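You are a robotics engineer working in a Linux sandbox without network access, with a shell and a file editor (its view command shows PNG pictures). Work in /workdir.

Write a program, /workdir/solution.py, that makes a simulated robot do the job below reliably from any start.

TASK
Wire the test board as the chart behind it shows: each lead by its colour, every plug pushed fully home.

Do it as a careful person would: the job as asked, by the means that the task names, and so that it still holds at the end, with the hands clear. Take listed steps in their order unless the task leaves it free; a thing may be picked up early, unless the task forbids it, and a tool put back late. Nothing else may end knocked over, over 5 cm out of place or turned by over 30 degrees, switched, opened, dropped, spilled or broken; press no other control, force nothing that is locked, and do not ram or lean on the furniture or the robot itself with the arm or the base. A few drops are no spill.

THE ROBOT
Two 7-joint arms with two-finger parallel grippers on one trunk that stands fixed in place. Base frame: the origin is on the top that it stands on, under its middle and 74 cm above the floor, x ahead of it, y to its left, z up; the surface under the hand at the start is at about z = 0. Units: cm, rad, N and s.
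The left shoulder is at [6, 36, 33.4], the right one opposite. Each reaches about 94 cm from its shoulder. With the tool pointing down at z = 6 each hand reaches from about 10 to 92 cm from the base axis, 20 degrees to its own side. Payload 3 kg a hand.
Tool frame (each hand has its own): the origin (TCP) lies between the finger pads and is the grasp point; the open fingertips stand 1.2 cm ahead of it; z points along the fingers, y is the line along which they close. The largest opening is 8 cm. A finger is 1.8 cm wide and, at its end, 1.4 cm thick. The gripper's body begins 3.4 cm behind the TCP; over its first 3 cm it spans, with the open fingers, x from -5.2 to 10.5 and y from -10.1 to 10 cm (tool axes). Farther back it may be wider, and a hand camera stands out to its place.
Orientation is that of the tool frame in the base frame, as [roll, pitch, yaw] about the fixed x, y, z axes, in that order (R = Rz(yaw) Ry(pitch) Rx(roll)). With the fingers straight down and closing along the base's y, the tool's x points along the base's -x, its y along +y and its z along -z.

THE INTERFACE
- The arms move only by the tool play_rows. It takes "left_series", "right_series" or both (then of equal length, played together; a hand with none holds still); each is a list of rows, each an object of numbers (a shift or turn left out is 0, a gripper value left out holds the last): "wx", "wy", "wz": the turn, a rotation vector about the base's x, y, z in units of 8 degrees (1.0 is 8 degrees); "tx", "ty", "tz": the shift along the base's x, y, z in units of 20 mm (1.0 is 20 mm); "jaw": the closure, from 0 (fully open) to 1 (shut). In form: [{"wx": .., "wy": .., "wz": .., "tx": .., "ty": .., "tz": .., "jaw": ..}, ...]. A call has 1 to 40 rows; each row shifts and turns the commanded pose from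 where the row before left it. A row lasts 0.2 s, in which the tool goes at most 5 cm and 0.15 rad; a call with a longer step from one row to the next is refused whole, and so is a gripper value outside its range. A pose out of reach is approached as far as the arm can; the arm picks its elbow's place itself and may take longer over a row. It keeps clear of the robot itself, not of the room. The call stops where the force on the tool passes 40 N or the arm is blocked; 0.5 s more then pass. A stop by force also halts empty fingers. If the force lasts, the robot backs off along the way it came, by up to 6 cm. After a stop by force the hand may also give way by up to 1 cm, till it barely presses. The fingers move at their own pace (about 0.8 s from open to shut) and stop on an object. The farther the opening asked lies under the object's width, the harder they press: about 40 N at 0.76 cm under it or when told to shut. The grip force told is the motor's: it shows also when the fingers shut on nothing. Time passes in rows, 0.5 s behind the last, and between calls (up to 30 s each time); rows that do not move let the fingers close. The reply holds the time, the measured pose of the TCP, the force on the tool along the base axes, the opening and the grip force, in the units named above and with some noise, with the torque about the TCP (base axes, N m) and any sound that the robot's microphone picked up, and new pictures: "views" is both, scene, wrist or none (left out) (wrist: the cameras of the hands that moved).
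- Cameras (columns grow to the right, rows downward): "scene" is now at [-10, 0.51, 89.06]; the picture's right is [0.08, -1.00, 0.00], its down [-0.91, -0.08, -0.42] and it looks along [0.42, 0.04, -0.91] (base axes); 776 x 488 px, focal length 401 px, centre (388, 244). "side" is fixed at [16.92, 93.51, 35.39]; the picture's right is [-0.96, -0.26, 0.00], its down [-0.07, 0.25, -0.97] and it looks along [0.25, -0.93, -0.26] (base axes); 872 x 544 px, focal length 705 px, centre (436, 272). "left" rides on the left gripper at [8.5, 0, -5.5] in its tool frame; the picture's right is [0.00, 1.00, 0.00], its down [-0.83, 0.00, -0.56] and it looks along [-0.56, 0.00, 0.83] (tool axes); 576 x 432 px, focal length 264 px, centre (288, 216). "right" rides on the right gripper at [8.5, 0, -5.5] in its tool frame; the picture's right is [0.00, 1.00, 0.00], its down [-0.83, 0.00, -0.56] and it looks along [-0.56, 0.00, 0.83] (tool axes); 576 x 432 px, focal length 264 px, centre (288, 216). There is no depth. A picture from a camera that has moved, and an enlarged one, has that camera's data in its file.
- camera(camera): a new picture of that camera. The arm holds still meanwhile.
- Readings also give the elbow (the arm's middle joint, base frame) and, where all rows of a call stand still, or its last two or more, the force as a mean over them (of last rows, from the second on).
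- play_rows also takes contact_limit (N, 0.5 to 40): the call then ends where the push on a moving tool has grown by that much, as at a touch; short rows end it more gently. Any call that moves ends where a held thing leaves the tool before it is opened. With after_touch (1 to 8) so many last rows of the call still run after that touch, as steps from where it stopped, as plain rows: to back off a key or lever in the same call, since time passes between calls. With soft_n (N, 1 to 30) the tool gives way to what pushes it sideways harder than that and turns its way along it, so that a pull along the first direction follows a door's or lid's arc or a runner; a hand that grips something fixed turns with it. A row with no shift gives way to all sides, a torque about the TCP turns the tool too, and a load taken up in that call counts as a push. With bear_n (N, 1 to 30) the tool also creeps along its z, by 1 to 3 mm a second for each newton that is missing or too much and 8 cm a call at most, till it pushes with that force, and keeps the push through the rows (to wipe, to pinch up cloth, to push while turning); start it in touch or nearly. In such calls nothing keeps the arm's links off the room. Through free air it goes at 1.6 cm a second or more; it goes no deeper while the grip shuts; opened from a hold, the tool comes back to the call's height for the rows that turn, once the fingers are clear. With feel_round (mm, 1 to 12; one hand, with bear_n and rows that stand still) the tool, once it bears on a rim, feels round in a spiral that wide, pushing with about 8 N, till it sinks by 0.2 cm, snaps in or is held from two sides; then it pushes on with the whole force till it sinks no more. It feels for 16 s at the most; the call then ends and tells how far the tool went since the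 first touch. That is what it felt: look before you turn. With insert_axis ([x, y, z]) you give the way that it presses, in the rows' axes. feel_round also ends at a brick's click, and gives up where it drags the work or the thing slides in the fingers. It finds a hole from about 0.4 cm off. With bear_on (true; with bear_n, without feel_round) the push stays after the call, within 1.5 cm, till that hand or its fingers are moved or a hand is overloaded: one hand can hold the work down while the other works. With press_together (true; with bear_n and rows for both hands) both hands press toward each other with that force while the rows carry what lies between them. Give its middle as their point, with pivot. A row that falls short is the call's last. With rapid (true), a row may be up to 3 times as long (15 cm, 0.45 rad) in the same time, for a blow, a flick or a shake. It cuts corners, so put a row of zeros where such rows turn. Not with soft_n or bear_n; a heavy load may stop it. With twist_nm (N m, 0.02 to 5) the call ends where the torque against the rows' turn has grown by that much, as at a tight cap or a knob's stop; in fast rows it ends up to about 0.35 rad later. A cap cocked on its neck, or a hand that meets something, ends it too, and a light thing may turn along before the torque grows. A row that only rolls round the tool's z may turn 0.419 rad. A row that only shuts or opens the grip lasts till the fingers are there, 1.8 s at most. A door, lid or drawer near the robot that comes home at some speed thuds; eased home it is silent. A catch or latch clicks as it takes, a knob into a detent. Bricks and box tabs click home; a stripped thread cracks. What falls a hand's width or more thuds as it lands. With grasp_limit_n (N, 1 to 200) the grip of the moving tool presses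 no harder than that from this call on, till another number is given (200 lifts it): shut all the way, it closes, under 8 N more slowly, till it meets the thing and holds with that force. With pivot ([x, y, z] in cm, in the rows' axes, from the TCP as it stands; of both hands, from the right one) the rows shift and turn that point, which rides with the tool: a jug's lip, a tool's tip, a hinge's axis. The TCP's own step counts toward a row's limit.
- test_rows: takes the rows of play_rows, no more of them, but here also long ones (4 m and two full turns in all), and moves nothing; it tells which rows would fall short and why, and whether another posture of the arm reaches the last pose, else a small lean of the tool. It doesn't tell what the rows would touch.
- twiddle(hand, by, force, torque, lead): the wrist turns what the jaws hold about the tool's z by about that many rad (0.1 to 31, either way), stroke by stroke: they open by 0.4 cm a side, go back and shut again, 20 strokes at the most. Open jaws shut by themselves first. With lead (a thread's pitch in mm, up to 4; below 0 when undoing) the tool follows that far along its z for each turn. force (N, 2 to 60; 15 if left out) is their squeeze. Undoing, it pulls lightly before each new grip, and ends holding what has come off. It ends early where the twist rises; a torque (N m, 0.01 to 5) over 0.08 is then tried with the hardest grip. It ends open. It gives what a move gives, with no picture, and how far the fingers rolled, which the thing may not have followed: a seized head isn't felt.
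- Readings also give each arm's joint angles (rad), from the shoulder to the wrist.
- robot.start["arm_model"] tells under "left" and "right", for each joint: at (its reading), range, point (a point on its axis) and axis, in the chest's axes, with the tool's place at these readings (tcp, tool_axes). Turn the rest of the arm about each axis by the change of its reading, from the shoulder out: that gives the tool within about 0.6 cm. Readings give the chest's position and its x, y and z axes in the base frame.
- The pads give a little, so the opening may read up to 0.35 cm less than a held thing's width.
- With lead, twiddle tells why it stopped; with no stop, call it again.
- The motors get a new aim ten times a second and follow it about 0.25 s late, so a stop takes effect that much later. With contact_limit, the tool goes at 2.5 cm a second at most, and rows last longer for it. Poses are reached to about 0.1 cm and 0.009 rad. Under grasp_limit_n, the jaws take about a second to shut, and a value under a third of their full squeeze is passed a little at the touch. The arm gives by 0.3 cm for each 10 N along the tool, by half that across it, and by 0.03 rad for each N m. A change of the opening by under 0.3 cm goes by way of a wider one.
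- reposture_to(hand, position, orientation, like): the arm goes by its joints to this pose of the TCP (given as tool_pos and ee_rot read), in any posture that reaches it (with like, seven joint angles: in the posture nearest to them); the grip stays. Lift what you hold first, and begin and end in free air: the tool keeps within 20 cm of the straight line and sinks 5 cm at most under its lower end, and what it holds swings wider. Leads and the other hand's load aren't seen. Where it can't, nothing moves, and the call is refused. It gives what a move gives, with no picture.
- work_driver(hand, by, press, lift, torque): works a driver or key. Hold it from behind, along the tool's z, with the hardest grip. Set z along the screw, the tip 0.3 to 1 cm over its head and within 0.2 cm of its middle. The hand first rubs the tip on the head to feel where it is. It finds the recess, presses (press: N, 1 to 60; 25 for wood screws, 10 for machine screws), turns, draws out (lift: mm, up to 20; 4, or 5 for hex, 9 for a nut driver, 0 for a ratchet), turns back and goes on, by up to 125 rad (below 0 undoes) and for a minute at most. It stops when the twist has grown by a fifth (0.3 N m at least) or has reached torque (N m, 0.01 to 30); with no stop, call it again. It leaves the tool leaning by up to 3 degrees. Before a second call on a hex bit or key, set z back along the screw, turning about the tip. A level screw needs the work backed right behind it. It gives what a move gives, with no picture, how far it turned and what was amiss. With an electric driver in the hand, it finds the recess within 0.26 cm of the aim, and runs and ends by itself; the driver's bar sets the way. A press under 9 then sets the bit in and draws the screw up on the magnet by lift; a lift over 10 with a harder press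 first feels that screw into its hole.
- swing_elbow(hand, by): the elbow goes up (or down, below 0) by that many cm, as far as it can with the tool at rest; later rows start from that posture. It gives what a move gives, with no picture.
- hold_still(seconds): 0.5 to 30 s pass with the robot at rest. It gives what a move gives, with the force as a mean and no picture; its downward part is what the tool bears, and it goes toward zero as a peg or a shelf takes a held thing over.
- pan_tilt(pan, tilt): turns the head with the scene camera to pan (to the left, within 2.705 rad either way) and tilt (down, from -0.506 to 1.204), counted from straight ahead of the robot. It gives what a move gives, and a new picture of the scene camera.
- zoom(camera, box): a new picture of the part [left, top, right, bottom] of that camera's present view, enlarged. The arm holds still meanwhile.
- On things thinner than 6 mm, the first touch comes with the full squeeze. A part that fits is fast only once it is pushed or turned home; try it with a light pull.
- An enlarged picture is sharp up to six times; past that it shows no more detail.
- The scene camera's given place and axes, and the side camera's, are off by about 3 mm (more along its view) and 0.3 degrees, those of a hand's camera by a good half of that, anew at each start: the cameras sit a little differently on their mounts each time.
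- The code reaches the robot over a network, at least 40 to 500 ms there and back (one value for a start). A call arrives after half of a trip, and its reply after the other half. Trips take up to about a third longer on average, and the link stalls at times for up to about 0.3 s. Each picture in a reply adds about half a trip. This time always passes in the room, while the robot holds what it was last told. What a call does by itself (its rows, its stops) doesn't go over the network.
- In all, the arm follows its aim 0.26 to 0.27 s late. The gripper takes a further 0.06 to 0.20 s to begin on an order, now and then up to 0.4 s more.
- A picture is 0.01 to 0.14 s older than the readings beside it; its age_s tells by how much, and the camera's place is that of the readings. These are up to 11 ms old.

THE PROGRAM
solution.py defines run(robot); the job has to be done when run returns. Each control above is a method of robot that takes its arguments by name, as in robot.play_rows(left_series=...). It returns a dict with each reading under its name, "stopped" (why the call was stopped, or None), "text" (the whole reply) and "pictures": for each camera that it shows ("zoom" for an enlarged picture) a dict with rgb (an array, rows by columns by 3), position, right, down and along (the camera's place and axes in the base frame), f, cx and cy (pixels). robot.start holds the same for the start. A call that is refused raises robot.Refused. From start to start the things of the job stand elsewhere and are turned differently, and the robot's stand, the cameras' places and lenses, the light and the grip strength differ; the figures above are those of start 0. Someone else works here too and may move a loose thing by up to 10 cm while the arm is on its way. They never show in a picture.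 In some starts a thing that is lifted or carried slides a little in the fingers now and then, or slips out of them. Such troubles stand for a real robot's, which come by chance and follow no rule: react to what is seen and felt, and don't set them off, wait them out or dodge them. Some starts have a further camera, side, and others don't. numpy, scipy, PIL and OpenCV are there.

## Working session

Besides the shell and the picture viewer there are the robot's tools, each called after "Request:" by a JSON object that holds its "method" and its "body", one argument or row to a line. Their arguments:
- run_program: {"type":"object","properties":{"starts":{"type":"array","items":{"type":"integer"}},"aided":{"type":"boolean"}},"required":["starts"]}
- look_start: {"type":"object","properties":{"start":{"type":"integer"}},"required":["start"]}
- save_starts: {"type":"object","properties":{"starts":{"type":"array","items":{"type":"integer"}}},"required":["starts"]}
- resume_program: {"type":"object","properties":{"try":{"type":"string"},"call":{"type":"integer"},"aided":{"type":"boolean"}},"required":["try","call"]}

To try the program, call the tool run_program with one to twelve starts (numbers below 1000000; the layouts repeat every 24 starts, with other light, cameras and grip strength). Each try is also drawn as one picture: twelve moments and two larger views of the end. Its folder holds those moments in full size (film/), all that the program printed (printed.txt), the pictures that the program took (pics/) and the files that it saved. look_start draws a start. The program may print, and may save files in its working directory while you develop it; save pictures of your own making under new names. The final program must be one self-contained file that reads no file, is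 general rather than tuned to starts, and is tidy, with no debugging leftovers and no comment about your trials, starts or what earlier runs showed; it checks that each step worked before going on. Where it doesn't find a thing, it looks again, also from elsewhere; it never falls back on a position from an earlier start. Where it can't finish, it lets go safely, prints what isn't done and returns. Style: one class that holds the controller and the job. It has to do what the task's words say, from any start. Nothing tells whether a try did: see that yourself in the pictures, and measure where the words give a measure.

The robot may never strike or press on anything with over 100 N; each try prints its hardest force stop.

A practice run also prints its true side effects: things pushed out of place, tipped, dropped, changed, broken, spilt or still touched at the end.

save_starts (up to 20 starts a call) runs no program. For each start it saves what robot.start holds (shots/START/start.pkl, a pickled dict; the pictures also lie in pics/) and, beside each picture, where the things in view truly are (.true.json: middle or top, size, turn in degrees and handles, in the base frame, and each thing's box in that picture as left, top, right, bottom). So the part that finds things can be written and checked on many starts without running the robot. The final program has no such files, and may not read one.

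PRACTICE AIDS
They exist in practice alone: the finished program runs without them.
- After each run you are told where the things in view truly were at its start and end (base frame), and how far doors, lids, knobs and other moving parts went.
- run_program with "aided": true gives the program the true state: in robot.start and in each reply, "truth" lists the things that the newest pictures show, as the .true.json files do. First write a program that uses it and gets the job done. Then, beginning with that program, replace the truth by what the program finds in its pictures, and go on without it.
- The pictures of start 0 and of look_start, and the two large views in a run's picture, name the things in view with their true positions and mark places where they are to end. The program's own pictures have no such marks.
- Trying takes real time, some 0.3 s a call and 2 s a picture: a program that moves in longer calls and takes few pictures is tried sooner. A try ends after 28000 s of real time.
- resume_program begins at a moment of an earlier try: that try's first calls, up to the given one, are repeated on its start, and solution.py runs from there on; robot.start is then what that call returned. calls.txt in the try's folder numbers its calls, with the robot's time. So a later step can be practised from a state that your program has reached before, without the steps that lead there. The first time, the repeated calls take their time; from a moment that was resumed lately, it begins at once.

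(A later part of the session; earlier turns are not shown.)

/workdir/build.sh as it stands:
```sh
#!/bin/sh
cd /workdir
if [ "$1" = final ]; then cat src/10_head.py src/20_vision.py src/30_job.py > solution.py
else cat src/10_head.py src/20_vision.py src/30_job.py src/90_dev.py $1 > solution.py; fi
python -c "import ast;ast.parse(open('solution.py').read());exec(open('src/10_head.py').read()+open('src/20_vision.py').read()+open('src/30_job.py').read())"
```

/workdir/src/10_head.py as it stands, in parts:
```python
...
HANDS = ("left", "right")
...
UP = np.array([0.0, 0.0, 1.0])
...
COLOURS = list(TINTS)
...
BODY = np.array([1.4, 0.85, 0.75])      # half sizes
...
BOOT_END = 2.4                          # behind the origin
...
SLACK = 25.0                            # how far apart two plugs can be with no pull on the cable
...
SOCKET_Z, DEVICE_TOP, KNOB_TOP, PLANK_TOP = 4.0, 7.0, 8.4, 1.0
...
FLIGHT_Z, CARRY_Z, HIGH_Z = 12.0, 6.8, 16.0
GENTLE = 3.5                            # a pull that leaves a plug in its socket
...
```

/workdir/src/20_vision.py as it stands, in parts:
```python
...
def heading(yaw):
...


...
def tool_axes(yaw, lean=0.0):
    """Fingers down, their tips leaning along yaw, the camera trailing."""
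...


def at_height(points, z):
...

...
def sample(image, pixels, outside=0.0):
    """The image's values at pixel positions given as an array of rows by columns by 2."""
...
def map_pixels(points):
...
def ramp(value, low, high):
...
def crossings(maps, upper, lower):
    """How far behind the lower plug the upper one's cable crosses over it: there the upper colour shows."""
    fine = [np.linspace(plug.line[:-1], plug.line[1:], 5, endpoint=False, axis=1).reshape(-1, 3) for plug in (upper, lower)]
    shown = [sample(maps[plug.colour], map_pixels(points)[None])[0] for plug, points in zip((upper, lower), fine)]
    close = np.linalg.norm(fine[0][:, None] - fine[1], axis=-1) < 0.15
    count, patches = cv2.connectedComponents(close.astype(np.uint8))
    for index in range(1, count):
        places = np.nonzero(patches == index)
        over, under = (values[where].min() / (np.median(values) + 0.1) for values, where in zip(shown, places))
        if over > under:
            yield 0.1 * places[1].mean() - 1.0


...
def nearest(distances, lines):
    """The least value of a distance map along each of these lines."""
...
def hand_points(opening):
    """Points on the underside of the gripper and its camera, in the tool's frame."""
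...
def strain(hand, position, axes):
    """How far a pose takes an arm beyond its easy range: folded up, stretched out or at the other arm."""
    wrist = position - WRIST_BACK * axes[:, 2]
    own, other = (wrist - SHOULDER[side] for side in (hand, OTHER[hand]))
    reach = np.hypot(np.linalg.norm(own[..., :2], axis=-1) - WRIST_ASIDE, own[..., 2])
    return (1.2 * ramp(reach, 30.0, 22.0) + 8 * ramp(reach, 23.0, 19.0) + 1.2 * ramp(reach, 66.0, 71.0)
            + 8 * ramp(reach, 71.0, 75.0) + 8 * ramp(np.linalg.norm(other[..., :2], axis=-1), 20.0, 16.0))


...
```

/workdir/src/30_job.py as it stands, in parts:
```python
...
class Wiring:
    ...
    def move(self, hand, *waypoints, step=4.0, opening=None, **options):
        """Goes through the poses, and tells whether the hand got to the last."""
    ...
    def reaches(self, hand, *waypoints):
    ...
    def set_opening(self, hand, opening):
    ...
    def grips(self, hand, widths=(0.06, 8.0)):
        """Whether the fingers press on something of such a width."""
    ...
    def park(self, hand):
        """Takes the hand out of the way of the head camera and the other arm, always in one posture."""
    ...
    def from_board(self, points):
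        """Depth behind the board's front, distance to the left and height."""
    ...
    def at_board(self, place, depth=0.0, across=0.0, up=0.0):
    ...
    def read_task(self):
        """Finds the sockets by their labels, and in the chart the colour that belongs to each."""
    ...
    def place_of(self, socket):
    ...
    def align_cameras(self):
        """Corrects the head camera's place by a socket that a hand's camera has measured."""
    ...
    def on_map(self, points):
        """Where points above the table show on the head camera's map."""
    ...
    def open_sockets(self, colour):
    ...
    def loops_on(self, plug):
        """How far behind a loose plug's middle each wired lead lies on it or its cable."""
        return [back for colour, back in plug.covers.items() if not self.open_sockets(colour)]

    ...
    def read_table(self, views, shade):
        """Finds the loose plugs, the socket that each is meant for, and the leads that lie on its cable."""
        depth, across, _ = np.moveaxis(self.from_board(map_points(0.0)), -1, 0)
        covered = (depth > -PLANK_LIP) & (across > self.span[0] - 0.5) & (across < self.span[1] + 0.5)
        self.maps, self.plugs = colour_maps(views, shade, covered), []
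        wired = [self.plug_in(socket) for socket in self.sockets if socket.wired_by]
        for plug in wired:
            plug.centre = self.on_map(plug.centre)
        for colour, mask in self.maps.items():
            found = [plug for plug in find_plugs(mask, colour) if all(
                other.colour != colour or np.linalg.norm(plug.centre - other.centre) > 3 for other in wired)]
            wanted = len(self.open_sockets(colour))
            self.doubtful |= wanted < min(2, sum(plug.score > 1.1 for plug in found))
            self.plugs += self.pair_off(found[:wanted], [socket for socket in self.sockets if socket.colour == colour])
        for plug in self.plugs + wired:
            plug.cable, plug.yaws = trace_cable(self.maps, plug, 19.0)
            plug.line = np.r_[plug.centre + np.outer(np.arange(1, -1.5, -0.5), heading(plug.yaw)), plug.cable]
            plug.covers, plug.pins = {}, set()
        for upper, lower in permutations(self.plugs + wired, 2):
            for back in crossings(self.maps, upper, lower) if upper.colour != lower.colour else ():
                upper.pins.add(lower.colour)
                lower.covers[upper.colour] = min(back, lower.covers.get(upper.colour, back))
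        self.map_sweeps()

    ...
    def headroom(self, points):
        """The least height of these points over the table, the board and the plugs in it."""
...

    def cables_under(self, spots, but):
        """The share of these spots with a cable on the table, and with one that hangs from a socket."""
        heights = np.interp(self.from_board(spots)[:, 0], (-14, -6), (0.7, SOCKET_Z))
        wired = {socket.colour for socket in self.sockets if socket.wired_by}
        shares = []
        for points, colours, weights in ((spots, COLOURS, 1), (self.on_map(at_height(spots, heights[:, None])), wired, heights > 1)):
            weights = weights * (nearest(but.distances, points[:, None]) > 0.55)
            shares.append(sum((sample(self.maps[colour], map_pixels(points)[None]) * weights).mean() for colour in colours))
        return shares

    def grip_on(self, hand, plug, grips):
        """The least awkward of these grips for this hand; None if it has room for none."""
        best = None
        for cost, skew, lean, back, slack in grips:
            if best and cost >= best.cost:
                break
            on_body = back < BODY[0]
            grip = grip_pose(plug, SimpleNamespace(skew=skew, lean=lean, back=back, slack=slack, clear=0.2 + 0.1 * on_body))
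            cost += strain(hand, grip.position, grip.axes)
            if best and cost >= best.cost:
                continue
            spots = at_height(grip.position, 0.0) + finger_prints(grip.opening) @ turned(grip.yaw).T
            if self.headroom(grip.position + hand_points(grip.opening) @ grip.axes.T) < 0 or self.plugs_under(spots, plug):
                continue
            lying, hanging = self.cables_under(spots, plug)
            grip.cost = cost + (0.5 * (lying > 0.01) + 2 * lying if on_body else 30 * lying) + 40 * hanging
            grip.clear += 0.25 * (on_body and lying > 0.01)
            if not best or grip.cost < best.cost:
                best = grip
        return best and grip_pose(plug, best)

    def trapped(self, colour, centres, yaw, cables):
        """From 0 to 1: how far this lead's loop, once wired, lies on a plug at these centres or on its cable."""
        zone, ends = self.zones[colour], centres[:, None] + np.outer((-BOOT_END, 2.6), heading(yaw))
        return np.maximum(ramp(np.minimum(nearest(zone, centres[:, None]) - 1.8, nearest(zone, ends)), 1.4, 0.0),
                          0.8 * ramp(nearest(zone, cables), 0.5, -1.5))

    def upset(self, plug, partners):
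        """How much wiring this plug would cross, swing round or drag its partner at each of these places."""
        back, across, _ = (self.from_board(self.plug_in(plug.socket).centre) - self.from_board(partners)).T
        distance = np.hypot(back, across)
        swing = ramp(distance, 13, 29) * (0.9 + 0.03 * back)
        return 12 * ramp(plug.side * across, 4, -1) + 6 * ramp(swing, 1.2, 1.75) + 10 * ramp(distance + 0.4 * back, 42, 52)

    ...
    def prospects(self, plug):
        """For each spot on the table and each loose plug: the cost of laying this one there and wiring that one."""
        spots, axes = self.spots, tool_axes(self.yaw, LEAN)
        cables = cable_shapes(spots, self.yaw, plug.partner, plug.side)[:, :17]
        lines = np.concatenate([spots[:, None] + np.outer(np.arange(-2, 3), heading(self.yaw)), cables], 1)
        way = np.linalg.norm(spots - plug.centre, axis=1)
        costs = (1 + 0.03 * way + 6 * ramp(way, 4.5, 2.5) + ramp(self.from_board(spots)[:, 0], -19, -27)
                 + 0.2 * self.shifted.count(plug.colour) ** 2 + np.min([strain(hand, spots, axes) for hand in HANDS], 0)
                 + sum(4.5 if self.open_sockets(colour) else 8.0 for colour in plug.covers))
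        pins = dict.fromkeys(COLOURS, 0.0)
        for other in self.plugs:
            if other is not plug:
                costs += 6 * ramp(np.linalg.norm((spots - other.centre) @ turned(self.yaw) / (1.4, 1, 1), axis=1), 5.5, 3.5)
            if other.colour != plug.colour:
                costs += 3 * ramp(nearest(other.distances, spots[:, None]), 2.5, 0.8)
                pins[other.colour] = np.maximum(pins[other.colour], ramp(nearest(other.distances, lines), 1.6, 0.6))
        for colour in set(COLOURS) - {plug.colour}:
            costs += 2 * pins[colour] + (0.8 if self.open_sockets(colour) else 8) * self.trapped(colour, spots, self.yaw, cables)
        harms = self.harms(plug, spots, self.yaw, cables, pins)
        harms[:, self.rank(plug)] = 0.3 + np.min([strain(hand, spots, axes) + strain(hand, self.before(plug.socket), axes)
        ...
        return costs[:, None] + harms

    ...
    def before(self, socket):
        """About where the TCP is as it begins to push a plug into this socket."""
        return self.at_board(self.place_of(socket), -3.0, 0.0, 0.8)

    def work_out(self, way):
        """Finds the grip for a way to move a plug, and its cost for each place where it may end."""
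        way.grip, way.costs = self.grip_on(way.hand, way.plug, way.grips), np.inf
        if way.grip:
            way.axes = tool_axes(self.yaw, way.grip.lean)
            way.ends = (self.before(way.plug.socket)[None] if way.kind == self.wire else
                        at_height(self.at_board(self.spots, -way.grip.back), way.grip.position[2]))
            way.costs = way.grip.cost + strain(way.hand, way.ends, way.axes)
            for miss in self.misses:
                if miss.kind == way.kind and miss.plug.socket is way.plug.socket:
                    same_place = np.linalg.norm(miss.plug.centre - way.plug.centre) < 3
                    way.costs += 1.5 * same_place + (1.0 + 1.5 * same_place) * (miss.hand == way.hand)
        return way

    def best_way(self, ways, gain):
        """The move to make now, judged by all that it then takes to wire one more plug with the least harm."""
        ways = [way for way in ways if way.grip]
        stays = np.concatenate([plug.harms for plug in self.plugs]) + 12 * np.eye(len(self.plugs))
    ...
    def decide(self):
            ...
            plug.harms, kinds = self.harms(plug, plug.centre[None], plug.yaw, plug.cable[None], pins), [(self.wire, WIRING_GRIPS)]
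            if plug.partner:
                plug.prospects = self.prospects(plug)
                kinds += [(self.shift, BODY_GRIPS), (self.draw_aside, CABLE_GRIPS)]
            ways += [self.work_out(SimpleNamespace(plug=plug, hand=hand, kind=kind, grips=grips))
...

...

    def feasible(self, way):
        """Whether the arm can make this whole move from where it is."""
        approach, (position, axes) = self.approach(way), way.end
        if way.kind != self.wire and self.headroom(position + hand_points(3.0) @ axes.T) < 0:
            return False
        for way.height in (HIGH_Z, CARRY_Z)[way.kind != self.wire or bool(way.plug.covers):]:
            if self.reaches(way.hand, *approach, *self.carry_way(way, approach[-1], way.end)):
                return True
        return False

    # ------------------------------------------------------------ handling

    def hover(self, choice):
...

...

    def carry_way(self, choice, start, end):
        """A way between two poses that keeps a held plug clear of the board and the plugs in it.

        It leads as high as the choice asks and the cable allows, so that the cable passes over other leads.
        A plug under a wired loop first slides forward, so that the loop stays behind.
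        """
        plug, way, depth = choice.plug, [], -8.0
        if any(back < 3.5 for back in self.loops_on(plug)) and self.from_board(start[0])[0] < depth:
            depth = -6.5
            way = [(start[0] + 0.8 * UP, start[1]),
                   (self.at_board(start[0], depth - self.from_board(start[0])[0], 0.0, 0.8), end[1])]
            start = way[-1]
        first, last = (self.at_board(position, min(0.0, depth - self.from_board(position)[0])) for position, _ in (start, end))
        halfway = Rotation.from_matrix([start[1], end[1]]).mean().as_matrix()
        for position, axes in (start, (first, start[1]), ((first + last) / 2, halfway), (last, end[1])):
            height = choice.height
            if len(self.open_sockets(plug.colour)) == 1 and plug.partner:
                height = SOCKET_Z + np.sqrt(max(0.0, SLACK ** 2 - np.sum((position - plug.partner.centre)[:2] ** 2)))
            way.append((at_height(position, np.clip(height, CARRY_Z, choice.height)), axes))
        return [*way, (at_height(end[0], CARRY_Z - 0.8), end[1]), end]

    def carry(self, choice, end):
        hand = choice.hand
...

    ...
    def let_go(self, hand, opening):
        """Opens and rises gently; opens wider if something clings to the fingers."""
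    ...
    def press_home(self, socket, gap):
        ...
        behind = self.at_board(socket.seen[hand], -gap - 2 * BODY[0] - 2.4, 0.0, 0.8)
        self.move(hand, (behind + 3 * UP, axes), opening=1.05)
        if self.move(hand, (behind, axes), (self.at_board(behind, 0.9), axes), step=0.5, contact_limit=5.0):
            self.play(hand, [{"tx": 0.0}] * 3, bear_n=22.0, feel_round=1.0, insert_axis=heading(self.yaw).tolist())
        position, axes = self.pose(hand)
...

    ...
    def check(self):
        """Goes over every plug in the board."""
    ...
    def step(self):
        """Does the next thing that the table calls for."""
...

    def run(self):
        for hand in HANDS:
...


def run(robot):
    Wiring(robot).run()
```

```bash
cd /workdir; python - <<'E'
p='src/30_job.py'; s=open(p).read()
def rep(a,b):
    global s
    assert s.count(a)==1,(s.count(a),a); s=s.replace(a,b)
def between(a,b,new):
    global s
    i=s.index(a); s=s[:i]+new+s[s.index(b,i):]
between("    def cables_under(self","    def grip_on(self",'''    def cables_under(self, spots, but):
        """The share of these spots with a cable on the table, and with one that hangs from the sockets."""
        raised = self.on_map(at_height(spots, np.interp(self.from_board(spots)[:, :1], (-15, -6), (0.7, SOCKET_Z))))
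        wired = {socket.colour for socket in self.sockets if socket.wired_by}
        shares = []
        for points, colours in ((spots, COLOURS), (raised, wired)):
            apart = nearest(but.distances, points[:, None])
            shares.append(sum((sample(self.maps[colour], map_pixels(points)[None])
                               * (apart > (0.55 if colour == but.colour else 0.2))).mean() for colour in colours))
        return shares

''')
between("    def trapped(self","    def upset(self",'''    def trapped(self, colour, centres, yaw, cables):
        """How far this lead's loop, once wired, lies on a plug at these centres or on its cable: about 1 if it does.

        Near the board the loop hangs high enough to keep the fingers from a plug beside it.
        """
        zone, ends = self.zones[colour], centres[:, None] + np.outer((-BOOT_END, 2.6), heading(yaw))
        high = ramp(self.from_board(centres)[:, 0], -9.0, -5.0)
        apart = np.minimum(nearest(zone, centres[:, None]) - 1.8 - 1.2 * high, nearest(zone, ends))
        return np.maximum((1 + 0.3 * high) * ramp(apart, 1.4, 0.0), 0.8 * ramp(nearest(zone, cables), 0.5, -1.5))

''')
rep("6 * ramp(swing, 1.2, 1.75)","7 * ramp(swing, 1.0, 1.65)")
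rep("+ sum(4.5 if self.open_sockets(colour) else 8.0 for colour in plug.covers))","+ 4.5 * (len(plug.covers) - len(self.loops_on(plug))))")
rep('''        """How far behind a loose plug's middle each wired lead lies on it or its cable."""
        return [back for colour, back in plug.covers.items() if not self.open_sockets(colour)]''',
'''        """The wired leads that lie on a loose plug or its cable, and how far behind its middle."""
        return {colour: back for colour, back in plug.covers.items() if not self.open_sockets(colour)}''')
rep('''        """About where the TCP is as it begins to push a plug into this socket."""
        return self.at_board(self.place_of(socket), -3.0, 0.0, 0.8)
''','''        """About where the TCP is as it pushes a plug into this socket."""
        return self.at_board(self.place_of(socket), -2.0, 0.0, 0.8)

    def snags(self, way):
        """What counts against a move that would hook the plug's lead round the wired loops that lie on it."""
        cost, across = 0.0, way.plug.socket.across
        for colour, back in self.loops_on(way.plug).items():
            left, right = (socket.across for socket in self.sockets if socket.colour == colour)
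            if way.kind == self.wire and back > 3.5:
                cost += 1.5 + 10 * ramp(max(across - left, right - across), 0.0, 8.0)
            elif way.grip.back < max(back + 1.5, BODY[0]):
                cost += 9.0
        return cost
''')
between("    def work_out(self","    def best_way(self",'''    def work_out(self, way):
        """Finds the grip for a way to move a plug, and its cost for each place where it may end."""
        loops = self.loops_on(way.plug).values()
        behind_loops = [grip for grip in way.grips if all(grip[3] >= back + 1.5 for back in loops)]
        way.grip, way.costs = self.grip_on(way.hand, way.plug, behind_loops) or self.grip_on(way.hand, way.plug, way.grips), np.inf
        if way.grip:
            way.axes = tool_axes(self.yaw, way.grip.lean)
            way.ends = (self.before(way.plug.socket)[None] if way.kind == self.wire else
                        at_height(self.at_board(self.spots, -way.grip.back), way.grip.position[2]))
            way.costs = way.grip.cost + strain(way.hand, way.ends, way.axes) + self.snags(way)
            for miss in self.misses:
                if miss.plug.socket is way.plug.socket and (miss.kind == self.draw_aside) == (way.kind == self.draw_aside):
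                    alike = 1.0 + (miss.kind == way.kind) + (miss.hand == way.hand)
                    way.costs += alike * (1.4 if np.linalg.norm(miss.plug.centre - way.plug.centre) < 3 else 0.3)
        return way

''')
between("    def feasible(self","    # ------------------------------------------------------------ handling",'''    def feasible(self, way):
        """Whether the arm can make this whole move from where it is; settles how high it carries the plug."""
        approach = self.approach(way)
        for way.height in (HIGH_Z, CARRY_Z)[way.kind != self.wire or bool(way.plug.covers):]:
            poses = self.carry_way(way, approach[-1], way.end)
            clear = way.kind == self.wire or all(self.headroom(position + hand_points(3.0) @ axes.T) > 0
                                                 for position, axes in (poses[0], poses[-1]))
            if clear and self.reaches(way.hand, *approach, *poses):
                return True
        return False

''')
between("    def carry_way(self","    def carry(self",'''    def carry_way(self, choice, start, end):
        """A way between two poses that keeps a held plug clear of the board and the plugs in it.

        It leads as high as the choice asks and the cable allows, so that the cable passes over other leads.
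        A plug held by its cable is first drawn out backward from under whatever lies on it.
        """
        plug, grip, way = choice.plug, choice.grip, []
        if choice.kind == self.draw_aside:
            pull = 3.0 + max([0.0] + [back for back in self.loops_on(plug).values() if back < grip.back])
            start = (start[0] + 0.8 * UP - pull * heading(grip.yaw - grip.skew), start[1])
            way.append(start)
        partner = plug.partner.centre if plug.partner else end[0]
        slack = max(SLACK, np.linalg.norm(end[0] - partner) + 1.0)
        first, last = (self.at_board(position, min(0.0, -8.0 - self.from_board(position)[0])) for position, _ in (start, end))
        halfway = Rotation.from_matrix([start[1], end[1]]).mean().as_matrix()
        for position, axes in (start, (first, start[1]), ((first + last) / 2, halfway), (last, end[1])):
            height = partner[2] + np.sqrt(max(0.0, slack ** 2 - np.sum((position - partner)[:2] ** 2)))
            way.append((at_height(position, np.clip(height, CARRY_Z, choice.height)), axes))
        return [*way, (at_height(end[0], CARRY_Z - 0.8), end[1]), end]

''')
rep('''        self.move(hand, (behind + 3 * UP, axes), opening=1.05)
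        if self.move(hand, (behind, axes), (self.at_board(behind, 0.9), axes), step=0.5, contact_limit=5.0):
''','''        self.move(hand, (behind + 3 * UP, axes), opening=2.0)
        if self.move(hand, (behind, axes), step=0.5, contact_limit=GENTLE):
            self.set_opening(hand, 1.05)
            self.move(hand, (self.at_board(behind, 0.9), axes), step=0.5, contact_limit=5.0)
''')
rep("np.outer(np.arange(1, -1.5, -0.5), heading(plug.yaw))","np.outer(np.arange(2.5, -1.5, -0.5), heading(plug.yaw))")
between("    def run(self):","def run(robot):",'''    def wire_all(self):
        for hand in HANDS:
            self.park(hand)
        self.read_task()
        self.align_cameras()
        stalls = 0
        for _ in range(40):
            try:
                if not all(socket.wired_by for socket in self.sockets):
                    stalls = 0 if self.step() else stalls + 1
                if all(socket.wired_by for socket in self.sockets):
                    self.check()
            except (RuntimeError, self.robot.Refused) as setback:
                print(f"Trying again: {setback}.")
            if stalls == 2 or all(socket.wired_by for socket in self.sockets):
                break
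        if not all(socket.wired_by for socket in self.sockets):
            self.check()

    def run(self):
        try:
            self.wire_all()
        except (RuntimeError, self.robot.Refused) as trouble:
            print(f"Giving up: {trouble}.")
        for hand in HANDS:
            if self.grips(hand):
                self.let_go(hand, 2.6)
            self.park(hand)
        undone = [f"a {socket.colour} plug is not home" for socket in self.sockets if not socket.home]
        if undone or not self.sockets:
            print(f"Not done: {'; '.join(undone) or 'no lead is wired'}.")


''')
open(p,'w').write(s)
p='src/20_vision.py'; s=open(p).read()
rep('''        if over > under:
            yield 0.1 * places[1].mean() - 1.0''','''        if over > max(under, 0.3):
            yield 0.1 * places[1].mean() - 2.5''')
rep("1.2 * ramp(reach, 66.0, 71.0)\n            + 8 * ramp(reach, 71.0, 75.0)","1.2 * ramp(reach, 66.0, 70.0)\n            + 8 * ramp(reach, 70.0, 74.0)")
open(p,'w').write(s)
E
./build.sh; python why.py runs/018_start33 203 | grep -v "total inf"; python why.py runs/018_start33 240| grep -v "total inf"; python why.py runs/018_start29 193| grep -v "total inf" | grep "^y\|time";  python why.py runs/017_start16 224| grep -v "total inf" | grep "^g\|time"
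```

```text
time 2.2133708000183105
targets ['gL', 'gR', 'bL', 'bR']
gL [40.82 30.47] -39 {} harms [ 0.   0.  33.7 33.7]
gR [35.46 21.4 ] -33 {} harms [ 0.   0.  29.5 29.5]
bL [35.47 48.18] 41 {'g': np.float64(18.4)} harms [0.   0.   0.   1.54]
bR [42.05 40.11] 38 {'g': np.float64(8.3)} harms [18.26 18.26 12.    0.  ]
gL wire l g2.9 sk0.30 ln0.31 bk0.85 min3.9 total 22.1 [43. 38.]
gL shift l g2.9 sk0.30 ln0.31 bk0.85 min2.9 total 23.3 [24.  2.]
gL draw_aside l g4.1 sk0.40 ln0.0 bk3.0 min4.1 total 24.3 [22.  5.]
gL wire r g1.9 sk0.30 ln0.31 bk0.85 min6.9 total 25.1 [43. 38.]
gL shift r g1.9 sk0.30 ln0.31 bk0.85 min1.9 total 21.2 [26. 16.]
gL draw_aside r g4.1 sk0.40 ln0.0 bk3.0 min4.1 total 19.3 [25. 29.]
gR wire l g1.2 sk0.00 ln0.12 bk0.35 min1.3 total 19.6 [43. 22.]
gR shift l g0.7 sk0.00 ln-0.25 bk0.85 min0.7 total 14.6 [24. 13.]
gR draw_aside l g4.2 sk0.00 ln0.0 bk3.0 min4.2 total 19.8 [22. 11.]
gR wire r g0.1 sk0.00 ln0.21 bk0.35 min0.1 total 18.3 [43. 22.]
gR shift r g0.1 sk0.00 ln0.21 bk0.35 min0.1 total 13.4 [25. 13.]
gR draw_aside r g3.2 sk0.00 ln0.0 bk3.0 min3.2 total 16.6 [22. 13.]
bL wire l g1.3 sk0.00 ln0.12 bk0.35 min1.7 total 76.9 [43. 30.]
bL wire r g7.7 sk0.30 ln0.42 bk0.85 min7.7 total 82.9 [43. 30.]
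bR wire l g2.4 sk-0.45 ln0.31 bk0.35 min2.4 total 67.1 [43. 15.]
bR wire r g5.8 sk-0.45 ln0.42 bk0.85 min5.8 total 70.6 [43. 15.]
time 1.4761075973510742
targets ['gL', 'bL', 'bR']
gL [41.37 29.91] -2 {} harms [ 0.  20.7 20.7]
bL [38.83 53.39] 7 {} harms [0.   0.   0.45]
bR [41.98 40.65] 5 {} harms [18.2 12.   0. ]
gL wire l g1.5 sk0.00 ln0.31 bk0.35 min2.4 total 12.6 [43. 38.]
gL shift l g1.5 sk0.00 ln0.31 bk0.35 min1.5 total 13.8 [38. 34.]
gL draw_aside l g3.8 sk0.00 ln0.0 bk3.0 min3.8 total 11.6 [36. 34.]
gL wire r g0.6 sk0.00 ln0.31 bk0.35 min5.5 total 15.7 [43. 38.]
gL shift r g0.6 sk0.00 ln0.31 bk0.35 min0.6 total 6.9 [35. 32.]
gL draw_aside r g3.2 sk0.00 ln0.0 bk3.0 min3.2 total 9.6 [33. 32.]
bL wire l g0.5 sk0.00 ln0.21 bk0.35 min1.1 total 33.8 [43. 30.]
bL shift l g0.1 sk0.00 ln0.0 bk0.35 min0.1 total 4.0 [34. 53.]
bL draw_aside l g3.6 sk0.00 ln0.0 bk3.0 min3.6 total 7.8 [31. 53.]
bL wire r g9.2 sk0.00 ln0.21 bk0.35 min9.2 total 41.9 [43. 30.]
bR wire l g2.1 sk0.00 ln0.31 bk0.35 min2.2 total 23.3 [43. 15.]
bR shift l g2.1 sk0.00 ln0.31 bk0.35 min2.1 total 1.2 [38. 46.]
bR draw_aside l g3.7 sk0.00 ln0.0 bk3.0 min3.7 total 1.2 [36. 46.]
bR wire r g6.6 sk0.15 ln0.42 bk0.85 min6.6 total 27.7 [43. 15.]
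bR shift r g6.6 sk0.15 ln0.42 bk0.85 min6.6 total 12.0 [36. 41.]
bR draw_aside r g5.0 sk0.40 ln0.4 bk3.0 min5.0 total 9.5 [34. 41.]
time 3.5977141857147217
yR [ 30.92 -16.98] -69 {} harms [16.5 16.5  0. ]
yR wire l g3.7 sk0.30 ln0.21 bk0.35 min3.7 total -4.3 [ 43. -10.]
yR shift l g3.7 sk0.30 ln0.21 bk0.35 min3.7 total 5.7 [26. -2.]
yR draw_aside l g3.5 sk0.00 ln0.0 bk4.0 min3.5 total 5.5 [23. -2.]
yR wire r g4.3 sk0.15 ln0.21 bk0.35 min4.3 total -3.7 [ 43. -10.]
yR shift r g4.3 sk0.15 ln0.21 bk0.35 min4.3 total 6.3 [26. -2.]
yR draw_aside r g3.9 sk0.00 ln0.4 bk4.0 min3.9 total 5.9 [24. -1.]
time 4.7562479972839355
gL [26.17 19.03] 30 {} harms [0. 0. 0. 0.]
gR [30.39 -3.64] -22 {'w': np.float64(1.7)} harms [16.5  16.5   3.06  0.  ]
gL wire l g5.4 sk0.30 ln0.42 bk0.85 min7.6 total 10.7 [43. 28.]
gL shift l g2.0 sk-0.15 ln-0.25 bk0.35 min2.0 total 11.6 [23. 16.]
gL draw_aside l g5.1 sk0.40 ln0.4 bk3.0 min5.1 total 16.6 [23.  5.]
gL wire r g0.4 sk0.00 ln0.21 bk0.35 min0.4 total 3.5 [43. 28.]
gL shift r g0.4 sk0.00 ln0.21 bk0.35 min0.4 total 8.8 [21. 16.]
gL draw_aside r g3.2 sk0.00 ln0.0 bk3.0 min3.2 total 11.7 [19. 16.]
gR wire l g4.9 sk-0.60 ln0.21 bk0.85 min13.9 total 13.9 [43. 12.]
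gR shift l g4.9 sk-0.60 ln0.21 bk0.85 min13.9 total 19.2 [24.  2.]
gR draw_aside l g3.5 sk0.00 ln0.0 bk4.0 min3.5 total 6.1 [21.  2.]
gR wire r g4.9 sk-0.60 ln0.21 bk0.85 min13.9 total 13.9 [43. 12.]
gR shift r g4.9 sk-0.60 ln0.21 bk0.85 min13.9 total 19.0 [25.  5.]
gR draw_aside r g3.5 sk0.00 ln0.0 bk4.0 min3.5 total 6.0 [22.  5.]
```

```bash
cd /workdir; python - <<'E'
p='src/30_job.py'; s=open(p).read()
def rep(a,b):
    global s
    assert s.count(a)==1,(s.count(a),a); s=s.replace(a,b)
rep('''            costs += 2 * pins[colour] + (0.8 if self.open_sockets(colour) else 8) * self.trapped(colour, spots, self.yaw, cables)
''','''            costs += 2 * pins[colour] + 0.8 * self.trapped(colour, spots, self.yaw, cables)
            if not self.open_sockets(colour):
                costs += 7 * self.trapped(colour, spots, self.yaw, spots[:, None])
''')
rep("if on_body else 30 * lying) + 40 * hanging","if on_body else 30 * lying) + 3 * (hanging > 0.015) + 40 * hanging")
rep('''            if plug.partner:
                plug.prospects = self.prospects(plug)
''','''            if self.loops_on(plug):
                plug.harms += 6.0 * np.array([other is plug.partner for other in self.plugs])
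            if plug.partner:
                plug.prospects = self.prospects(plug)
''')
open(p,'w').write(s)
E
./build.sh; cat plan_sim.py; python why.py runs/018_start29 193| grep -v "total inf" | grep "^y\|time"
```

```text
# dry run of the planner on drawn tables
from showfit import *
src=open('src/10_head.py').read()+open('src/20_vision.py').read()+open('src/30_job.py').read()
exec(src)
import time
np.set_printoptions(precision=2,suppress=True,linewidth=200)
REL=[('green',23),('blue',14.5),('green',6.6),('yellow',3.3),('blue',0),('white',-3.3),('red',-6.6),('yellow',-14.5),('white',-23),('red',-31.5)]
Y0={i:5.0 for i in range(24)}; Y0.update({1:10,7:-5,9:15,17:-5,20:15})
RGB=dict(red=(200,30,30),yellow=(230,180,0),green=(0,140,60),blue=(30,60,200),white=(240,240,240))
def build(i):
    w=Wiring.__new__(Wiring); w.scene_shift=np.zeros(3); w.zones={}; w.loops={}; w.sweeps={}; w.misses=[]; w.shifted=[]; w.doubtful=False
    p=load(f'shots/{i}/pics/000_scene'); w.scene=p
    w.lay_out([(c,np.array([46.07,Y0[i]+y,7])) for c,y in REL])
    w.reaches=lambda *a:True; w.pose=lambda h:(np.array(PARK[h]),tool_axes(0.))
    w.measure=lambda h,s:w.place_of(s); w.align_cameras()
    T=json.load(open(f'shots/{i}/pics/000_scene.true.json'))['things']
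    leads={}
    for c in COLOURS:
        P=[SimpleNamespace(colour=c,centre=np.array([*t['centre'][:2],.75]),yaw=np.radians(t['yaw']+90)) for t in T if t['name']==c+' plug']
        if len(P)<2: return None,None
        leads[c]=sorted(P,key=lambda p:-p.centre[1])
    return w,leads
def observe(w,leads,order):
    w.maps={c:np.zeros(map_points(0).shape[:2],np.float32) for c in COLOURS}; w.plugs=[]; im=np.full(w.maps['red'].shape+(3,),(120,140,120),np.uint8)
    shapes={c:cable_shapes(leads[c][0].centre[None],leads[c][0].yaw,leads[c][1],1)[0] for c in COLOURS}
    for c in order:
        m=np.zeros(im.shape[:2],np.uint8)
        cv2.polylines(m,[map_pixels([leads[c][0].centre,*shapes[c],leads[c][1].centre]).astype(np.int32)],False,1,4)
        for p in leads[c]: cv2.fillPoly(m,[map_pixels(p.centre+np.array([(1.4,.85,0),(1.4,-.85,0),(-1.4,-.85,0),(-1.4,.85,0)])@turned(p.yaw).T).astype(np.int32)],1)
        for k in w.maps: w.maps[k][m>0]=k==c
        im[m>0]=RGB[c]
    for c in COLOURS:
        S=[s for s in w.sockets if s.colour==c]
        for e,p in enumerate(leads[c]):
            if S[e].wired_by: continue
            sh=shapes[c][::1-2*e]; sh=np.r_[[p.centre-1.5*heading(p.yaw)],sh]; sh=np.linspace(sh[:-1],sh[1:],2,endpoint=False,axis=1).reshape(-1,3)
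            p.cable=sh[:38]; d=p.cable[:-1]-p.cable[1:]; p.yaws=np.r_[p.yaw,np.arctan2(d[:,1],d[:,0])]; p.line=np.r_[[p.centre+heading(p.yaw),p.centre],p.cable]; p.socket=S[e]; p.side=1-2*e; p.partner=leads[c][1-e]; p.score=1.3
            p.distances=distance_map([p.centre+2.6*heading(p.yaw),*p.cable])
            p.covers={d for d in order[order.index(c)+1:] if nearest(p.distances,np.r_[shapes[d],[q.centre for q in leads[d]]][None])[0]<.5}
            p.pins={d for d in order[:order.index(c)] if nearest(p.distances,np.r_[shapes[d],[q.centre for q in leads[d]]][None])[0]<.5}
            w.plugs.append(p)
    w.map_sweeps()
    return im
import os; V=os.environ.get('V'); ims=[];tot=0
for i in map(int,sys.argv[2:]):
    w,leads=build(i)
    if not w: print(i,'skip'); continue
    order=list(np.random.default_rng(i+int(sys.argv[1])).permutation(COLOURS)); out=[]; t=time.time(); row=[]
    for step in range(24):
        im=observe(w,leads,order); row.append(im[70:,100:-100])
        if not w.plugs: break
        ch=w.decide()
        if not ch: out.append('STALL'); break
        p=ch.plug; n=p.colour[0]+'LR'[p.side<0]
        order.remove(p.colour); order.append(p.colour)
        if ch.kind==w.wire:
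            inside=sum(q.harms[0,w.rank(p)] for q in w.plugs)
            out.append(n.upper()+(f'!{inside:.0f}' if inside>1.5 else '')+('^' if p.covers else '')+(f'(g{ch.grip.cost:.0f})' if ch.grip.cost>2.5 else '')); q=w.plug_in(p.socket); p.centre,p.yaw=q.centre,q.yaw; p.socket.wired_by=ch.hand
            o=p.partner; d=o.centre-p.centre; d[2]=0; L=np.linalg.norm(d)
            if not o.socket.wired_by:
                o.yaw=-p.side*max(-p.side*o.yaw,ramp(L,13,29)*(.9-.03*d[0])); E=min(L,26-.28*d[0]); o.centre=at_height(p.centre+d*E/L,.75)
                if L>30: o.centre[0]=min(o.centre[0],37.5)
        else:
            out.append(f'{n.lower()}{"^" if p.covers else ""}{"~" if ch.grip.back>2 else ""}>{ch.end[0][0]:.0f},{ch.end[0][1]:.0f}'); p.centre=at_height(ch.end[0]+(ch.grip.back,0,0),.75); p.yaw=0.0; w.shifted.append(p.colour); tot+=1
    print(i,' '.join(out),round((time.time()-t)/len(out),1))
    ims+=row
print('shifts',tot)
sv(cv2.resize(grid(ims,5),None,fx=.38,fy=.38,interpolation=cv2.INTER_AREA),'a')
time 3.690382242202759
yR [ 30.92 -16.98] -69 {} harms [16.5 16.5  0. ]
yR wire l g6.7 sk0.30 ln0.21 bk0.35 min6.7 total -1.3 [ 43. -10.]
yR shift l g6.7 sk0.30 ln0.21 bk0.35 min6.7 total 8.7 [26. -2.]
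yR draw_aside l g3.5 sk0.00 ln0.0 bk4.0 min3.5 total -2.4 [23. -2.]
yR wire r g7.3 sk0.15 ln0.21 bk0.35 min7.3 total -0.7 [ 43. -10.]
yR shift r g7.3 sk0.15 ln0.21 bk0.35 min7.3 total 9.3 [26. -2.]
yR draw_aside r g3.9 sk0.00 ln0.4 bk4.0 min3.9 total -2.0 [24. -1.]
```

```bash
cd /workdir; sed -i 's/p.covers={d for d in order/p.covers={d:10. for d in order/' plan_sim.py; (timeout 560 python plan_sim.py 0 0 1 2 3 4 5 6 7 8 9 10 11 > p1.txt 2>&1 &) ; timeout 560 python plan_sim.py 0 12 13 14 15 16 17 18 19 20 21 22 23 > p2.txt 2>&1; sleep 5; cat p1.txt p2.txt
```

```text
12 GL GR BR BL wl>26,6 wr>22,-4 YL!2 YR WL WR RL!3 RR 3.0
13 yl>25,-11 WR!3 WL gl>22,12 BL BR GL!3 GR YL YR(g9) rl>37,-22 RR RL 4.0
14 br>31,32 GL GR wl>25,7 BR BL yl>26,-0 yr>20,-10 RR!2 wr>28,-6 RL WL!5 WR!2 YR YL 2.7
15 yl>22,13 rl>29,-17 WL WR RL RR yr>26,-2 YL!2 YR!2 gr>25,6 gl>23,16 BR BL GR GL 2.8
16 gl>26,19 bl>38,46 br>31,30 GR!2 GL wl>26,6 BR!2 BL yr>37,-17 wr>22,-2 YL!2 YR RR RL WL WR 3.1
17 br>26,1 GL GR wl>26,-5 BL BR wr>23,-14 YL YR WL WR RL RR 2.4
18 wl>20,12 GL GR wr>22,4 YR YL RR RL BR!2 BL wr>26,-6 WL WR 2.7
19 gl>26,19 GR GL BR BL wr>20,-12 wl>26,6 YL YR RR RL wr>26,-12 WL WR 2.3
20 yr>26,-4 yl>23,18 WR WL!2 RL RR gr>35,22 yl>26,13 YR YL bl>38,54 br>38,46 GR GL BR BL 2.6
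21 GL GR wl>25,4 BR BL wr>26,-16 YL YR!2 WL WR RL RR 2.3
22 wr>25,2 YL YR!3 RR RL WR!2 wl~>20,-6 WL bl>35,37 br>31,30 GL GR BR!2 BL 2.9
23 br>37,32 GL GR wl>26,6 BR BL wr>23,-4 yr>22,-16 RL RR yr>29,-28 yl>26,-16 WL WR yr>38,-30 YL YR(g9) 3.6
shifts 50
```

```bash
cd /workdir; sleep 20; cat p1.txt
```

```text
(no output)
```

```bash
cd /workdir; pgrep -af plan_sim; sleep 15; cat p1.txt; pkill -f plan_sim; ./build.sh
```

```text
14679 timeout 560 python plan_sim.py 0 0 1 2 3 4 5 6 7 8 9 10 11
```

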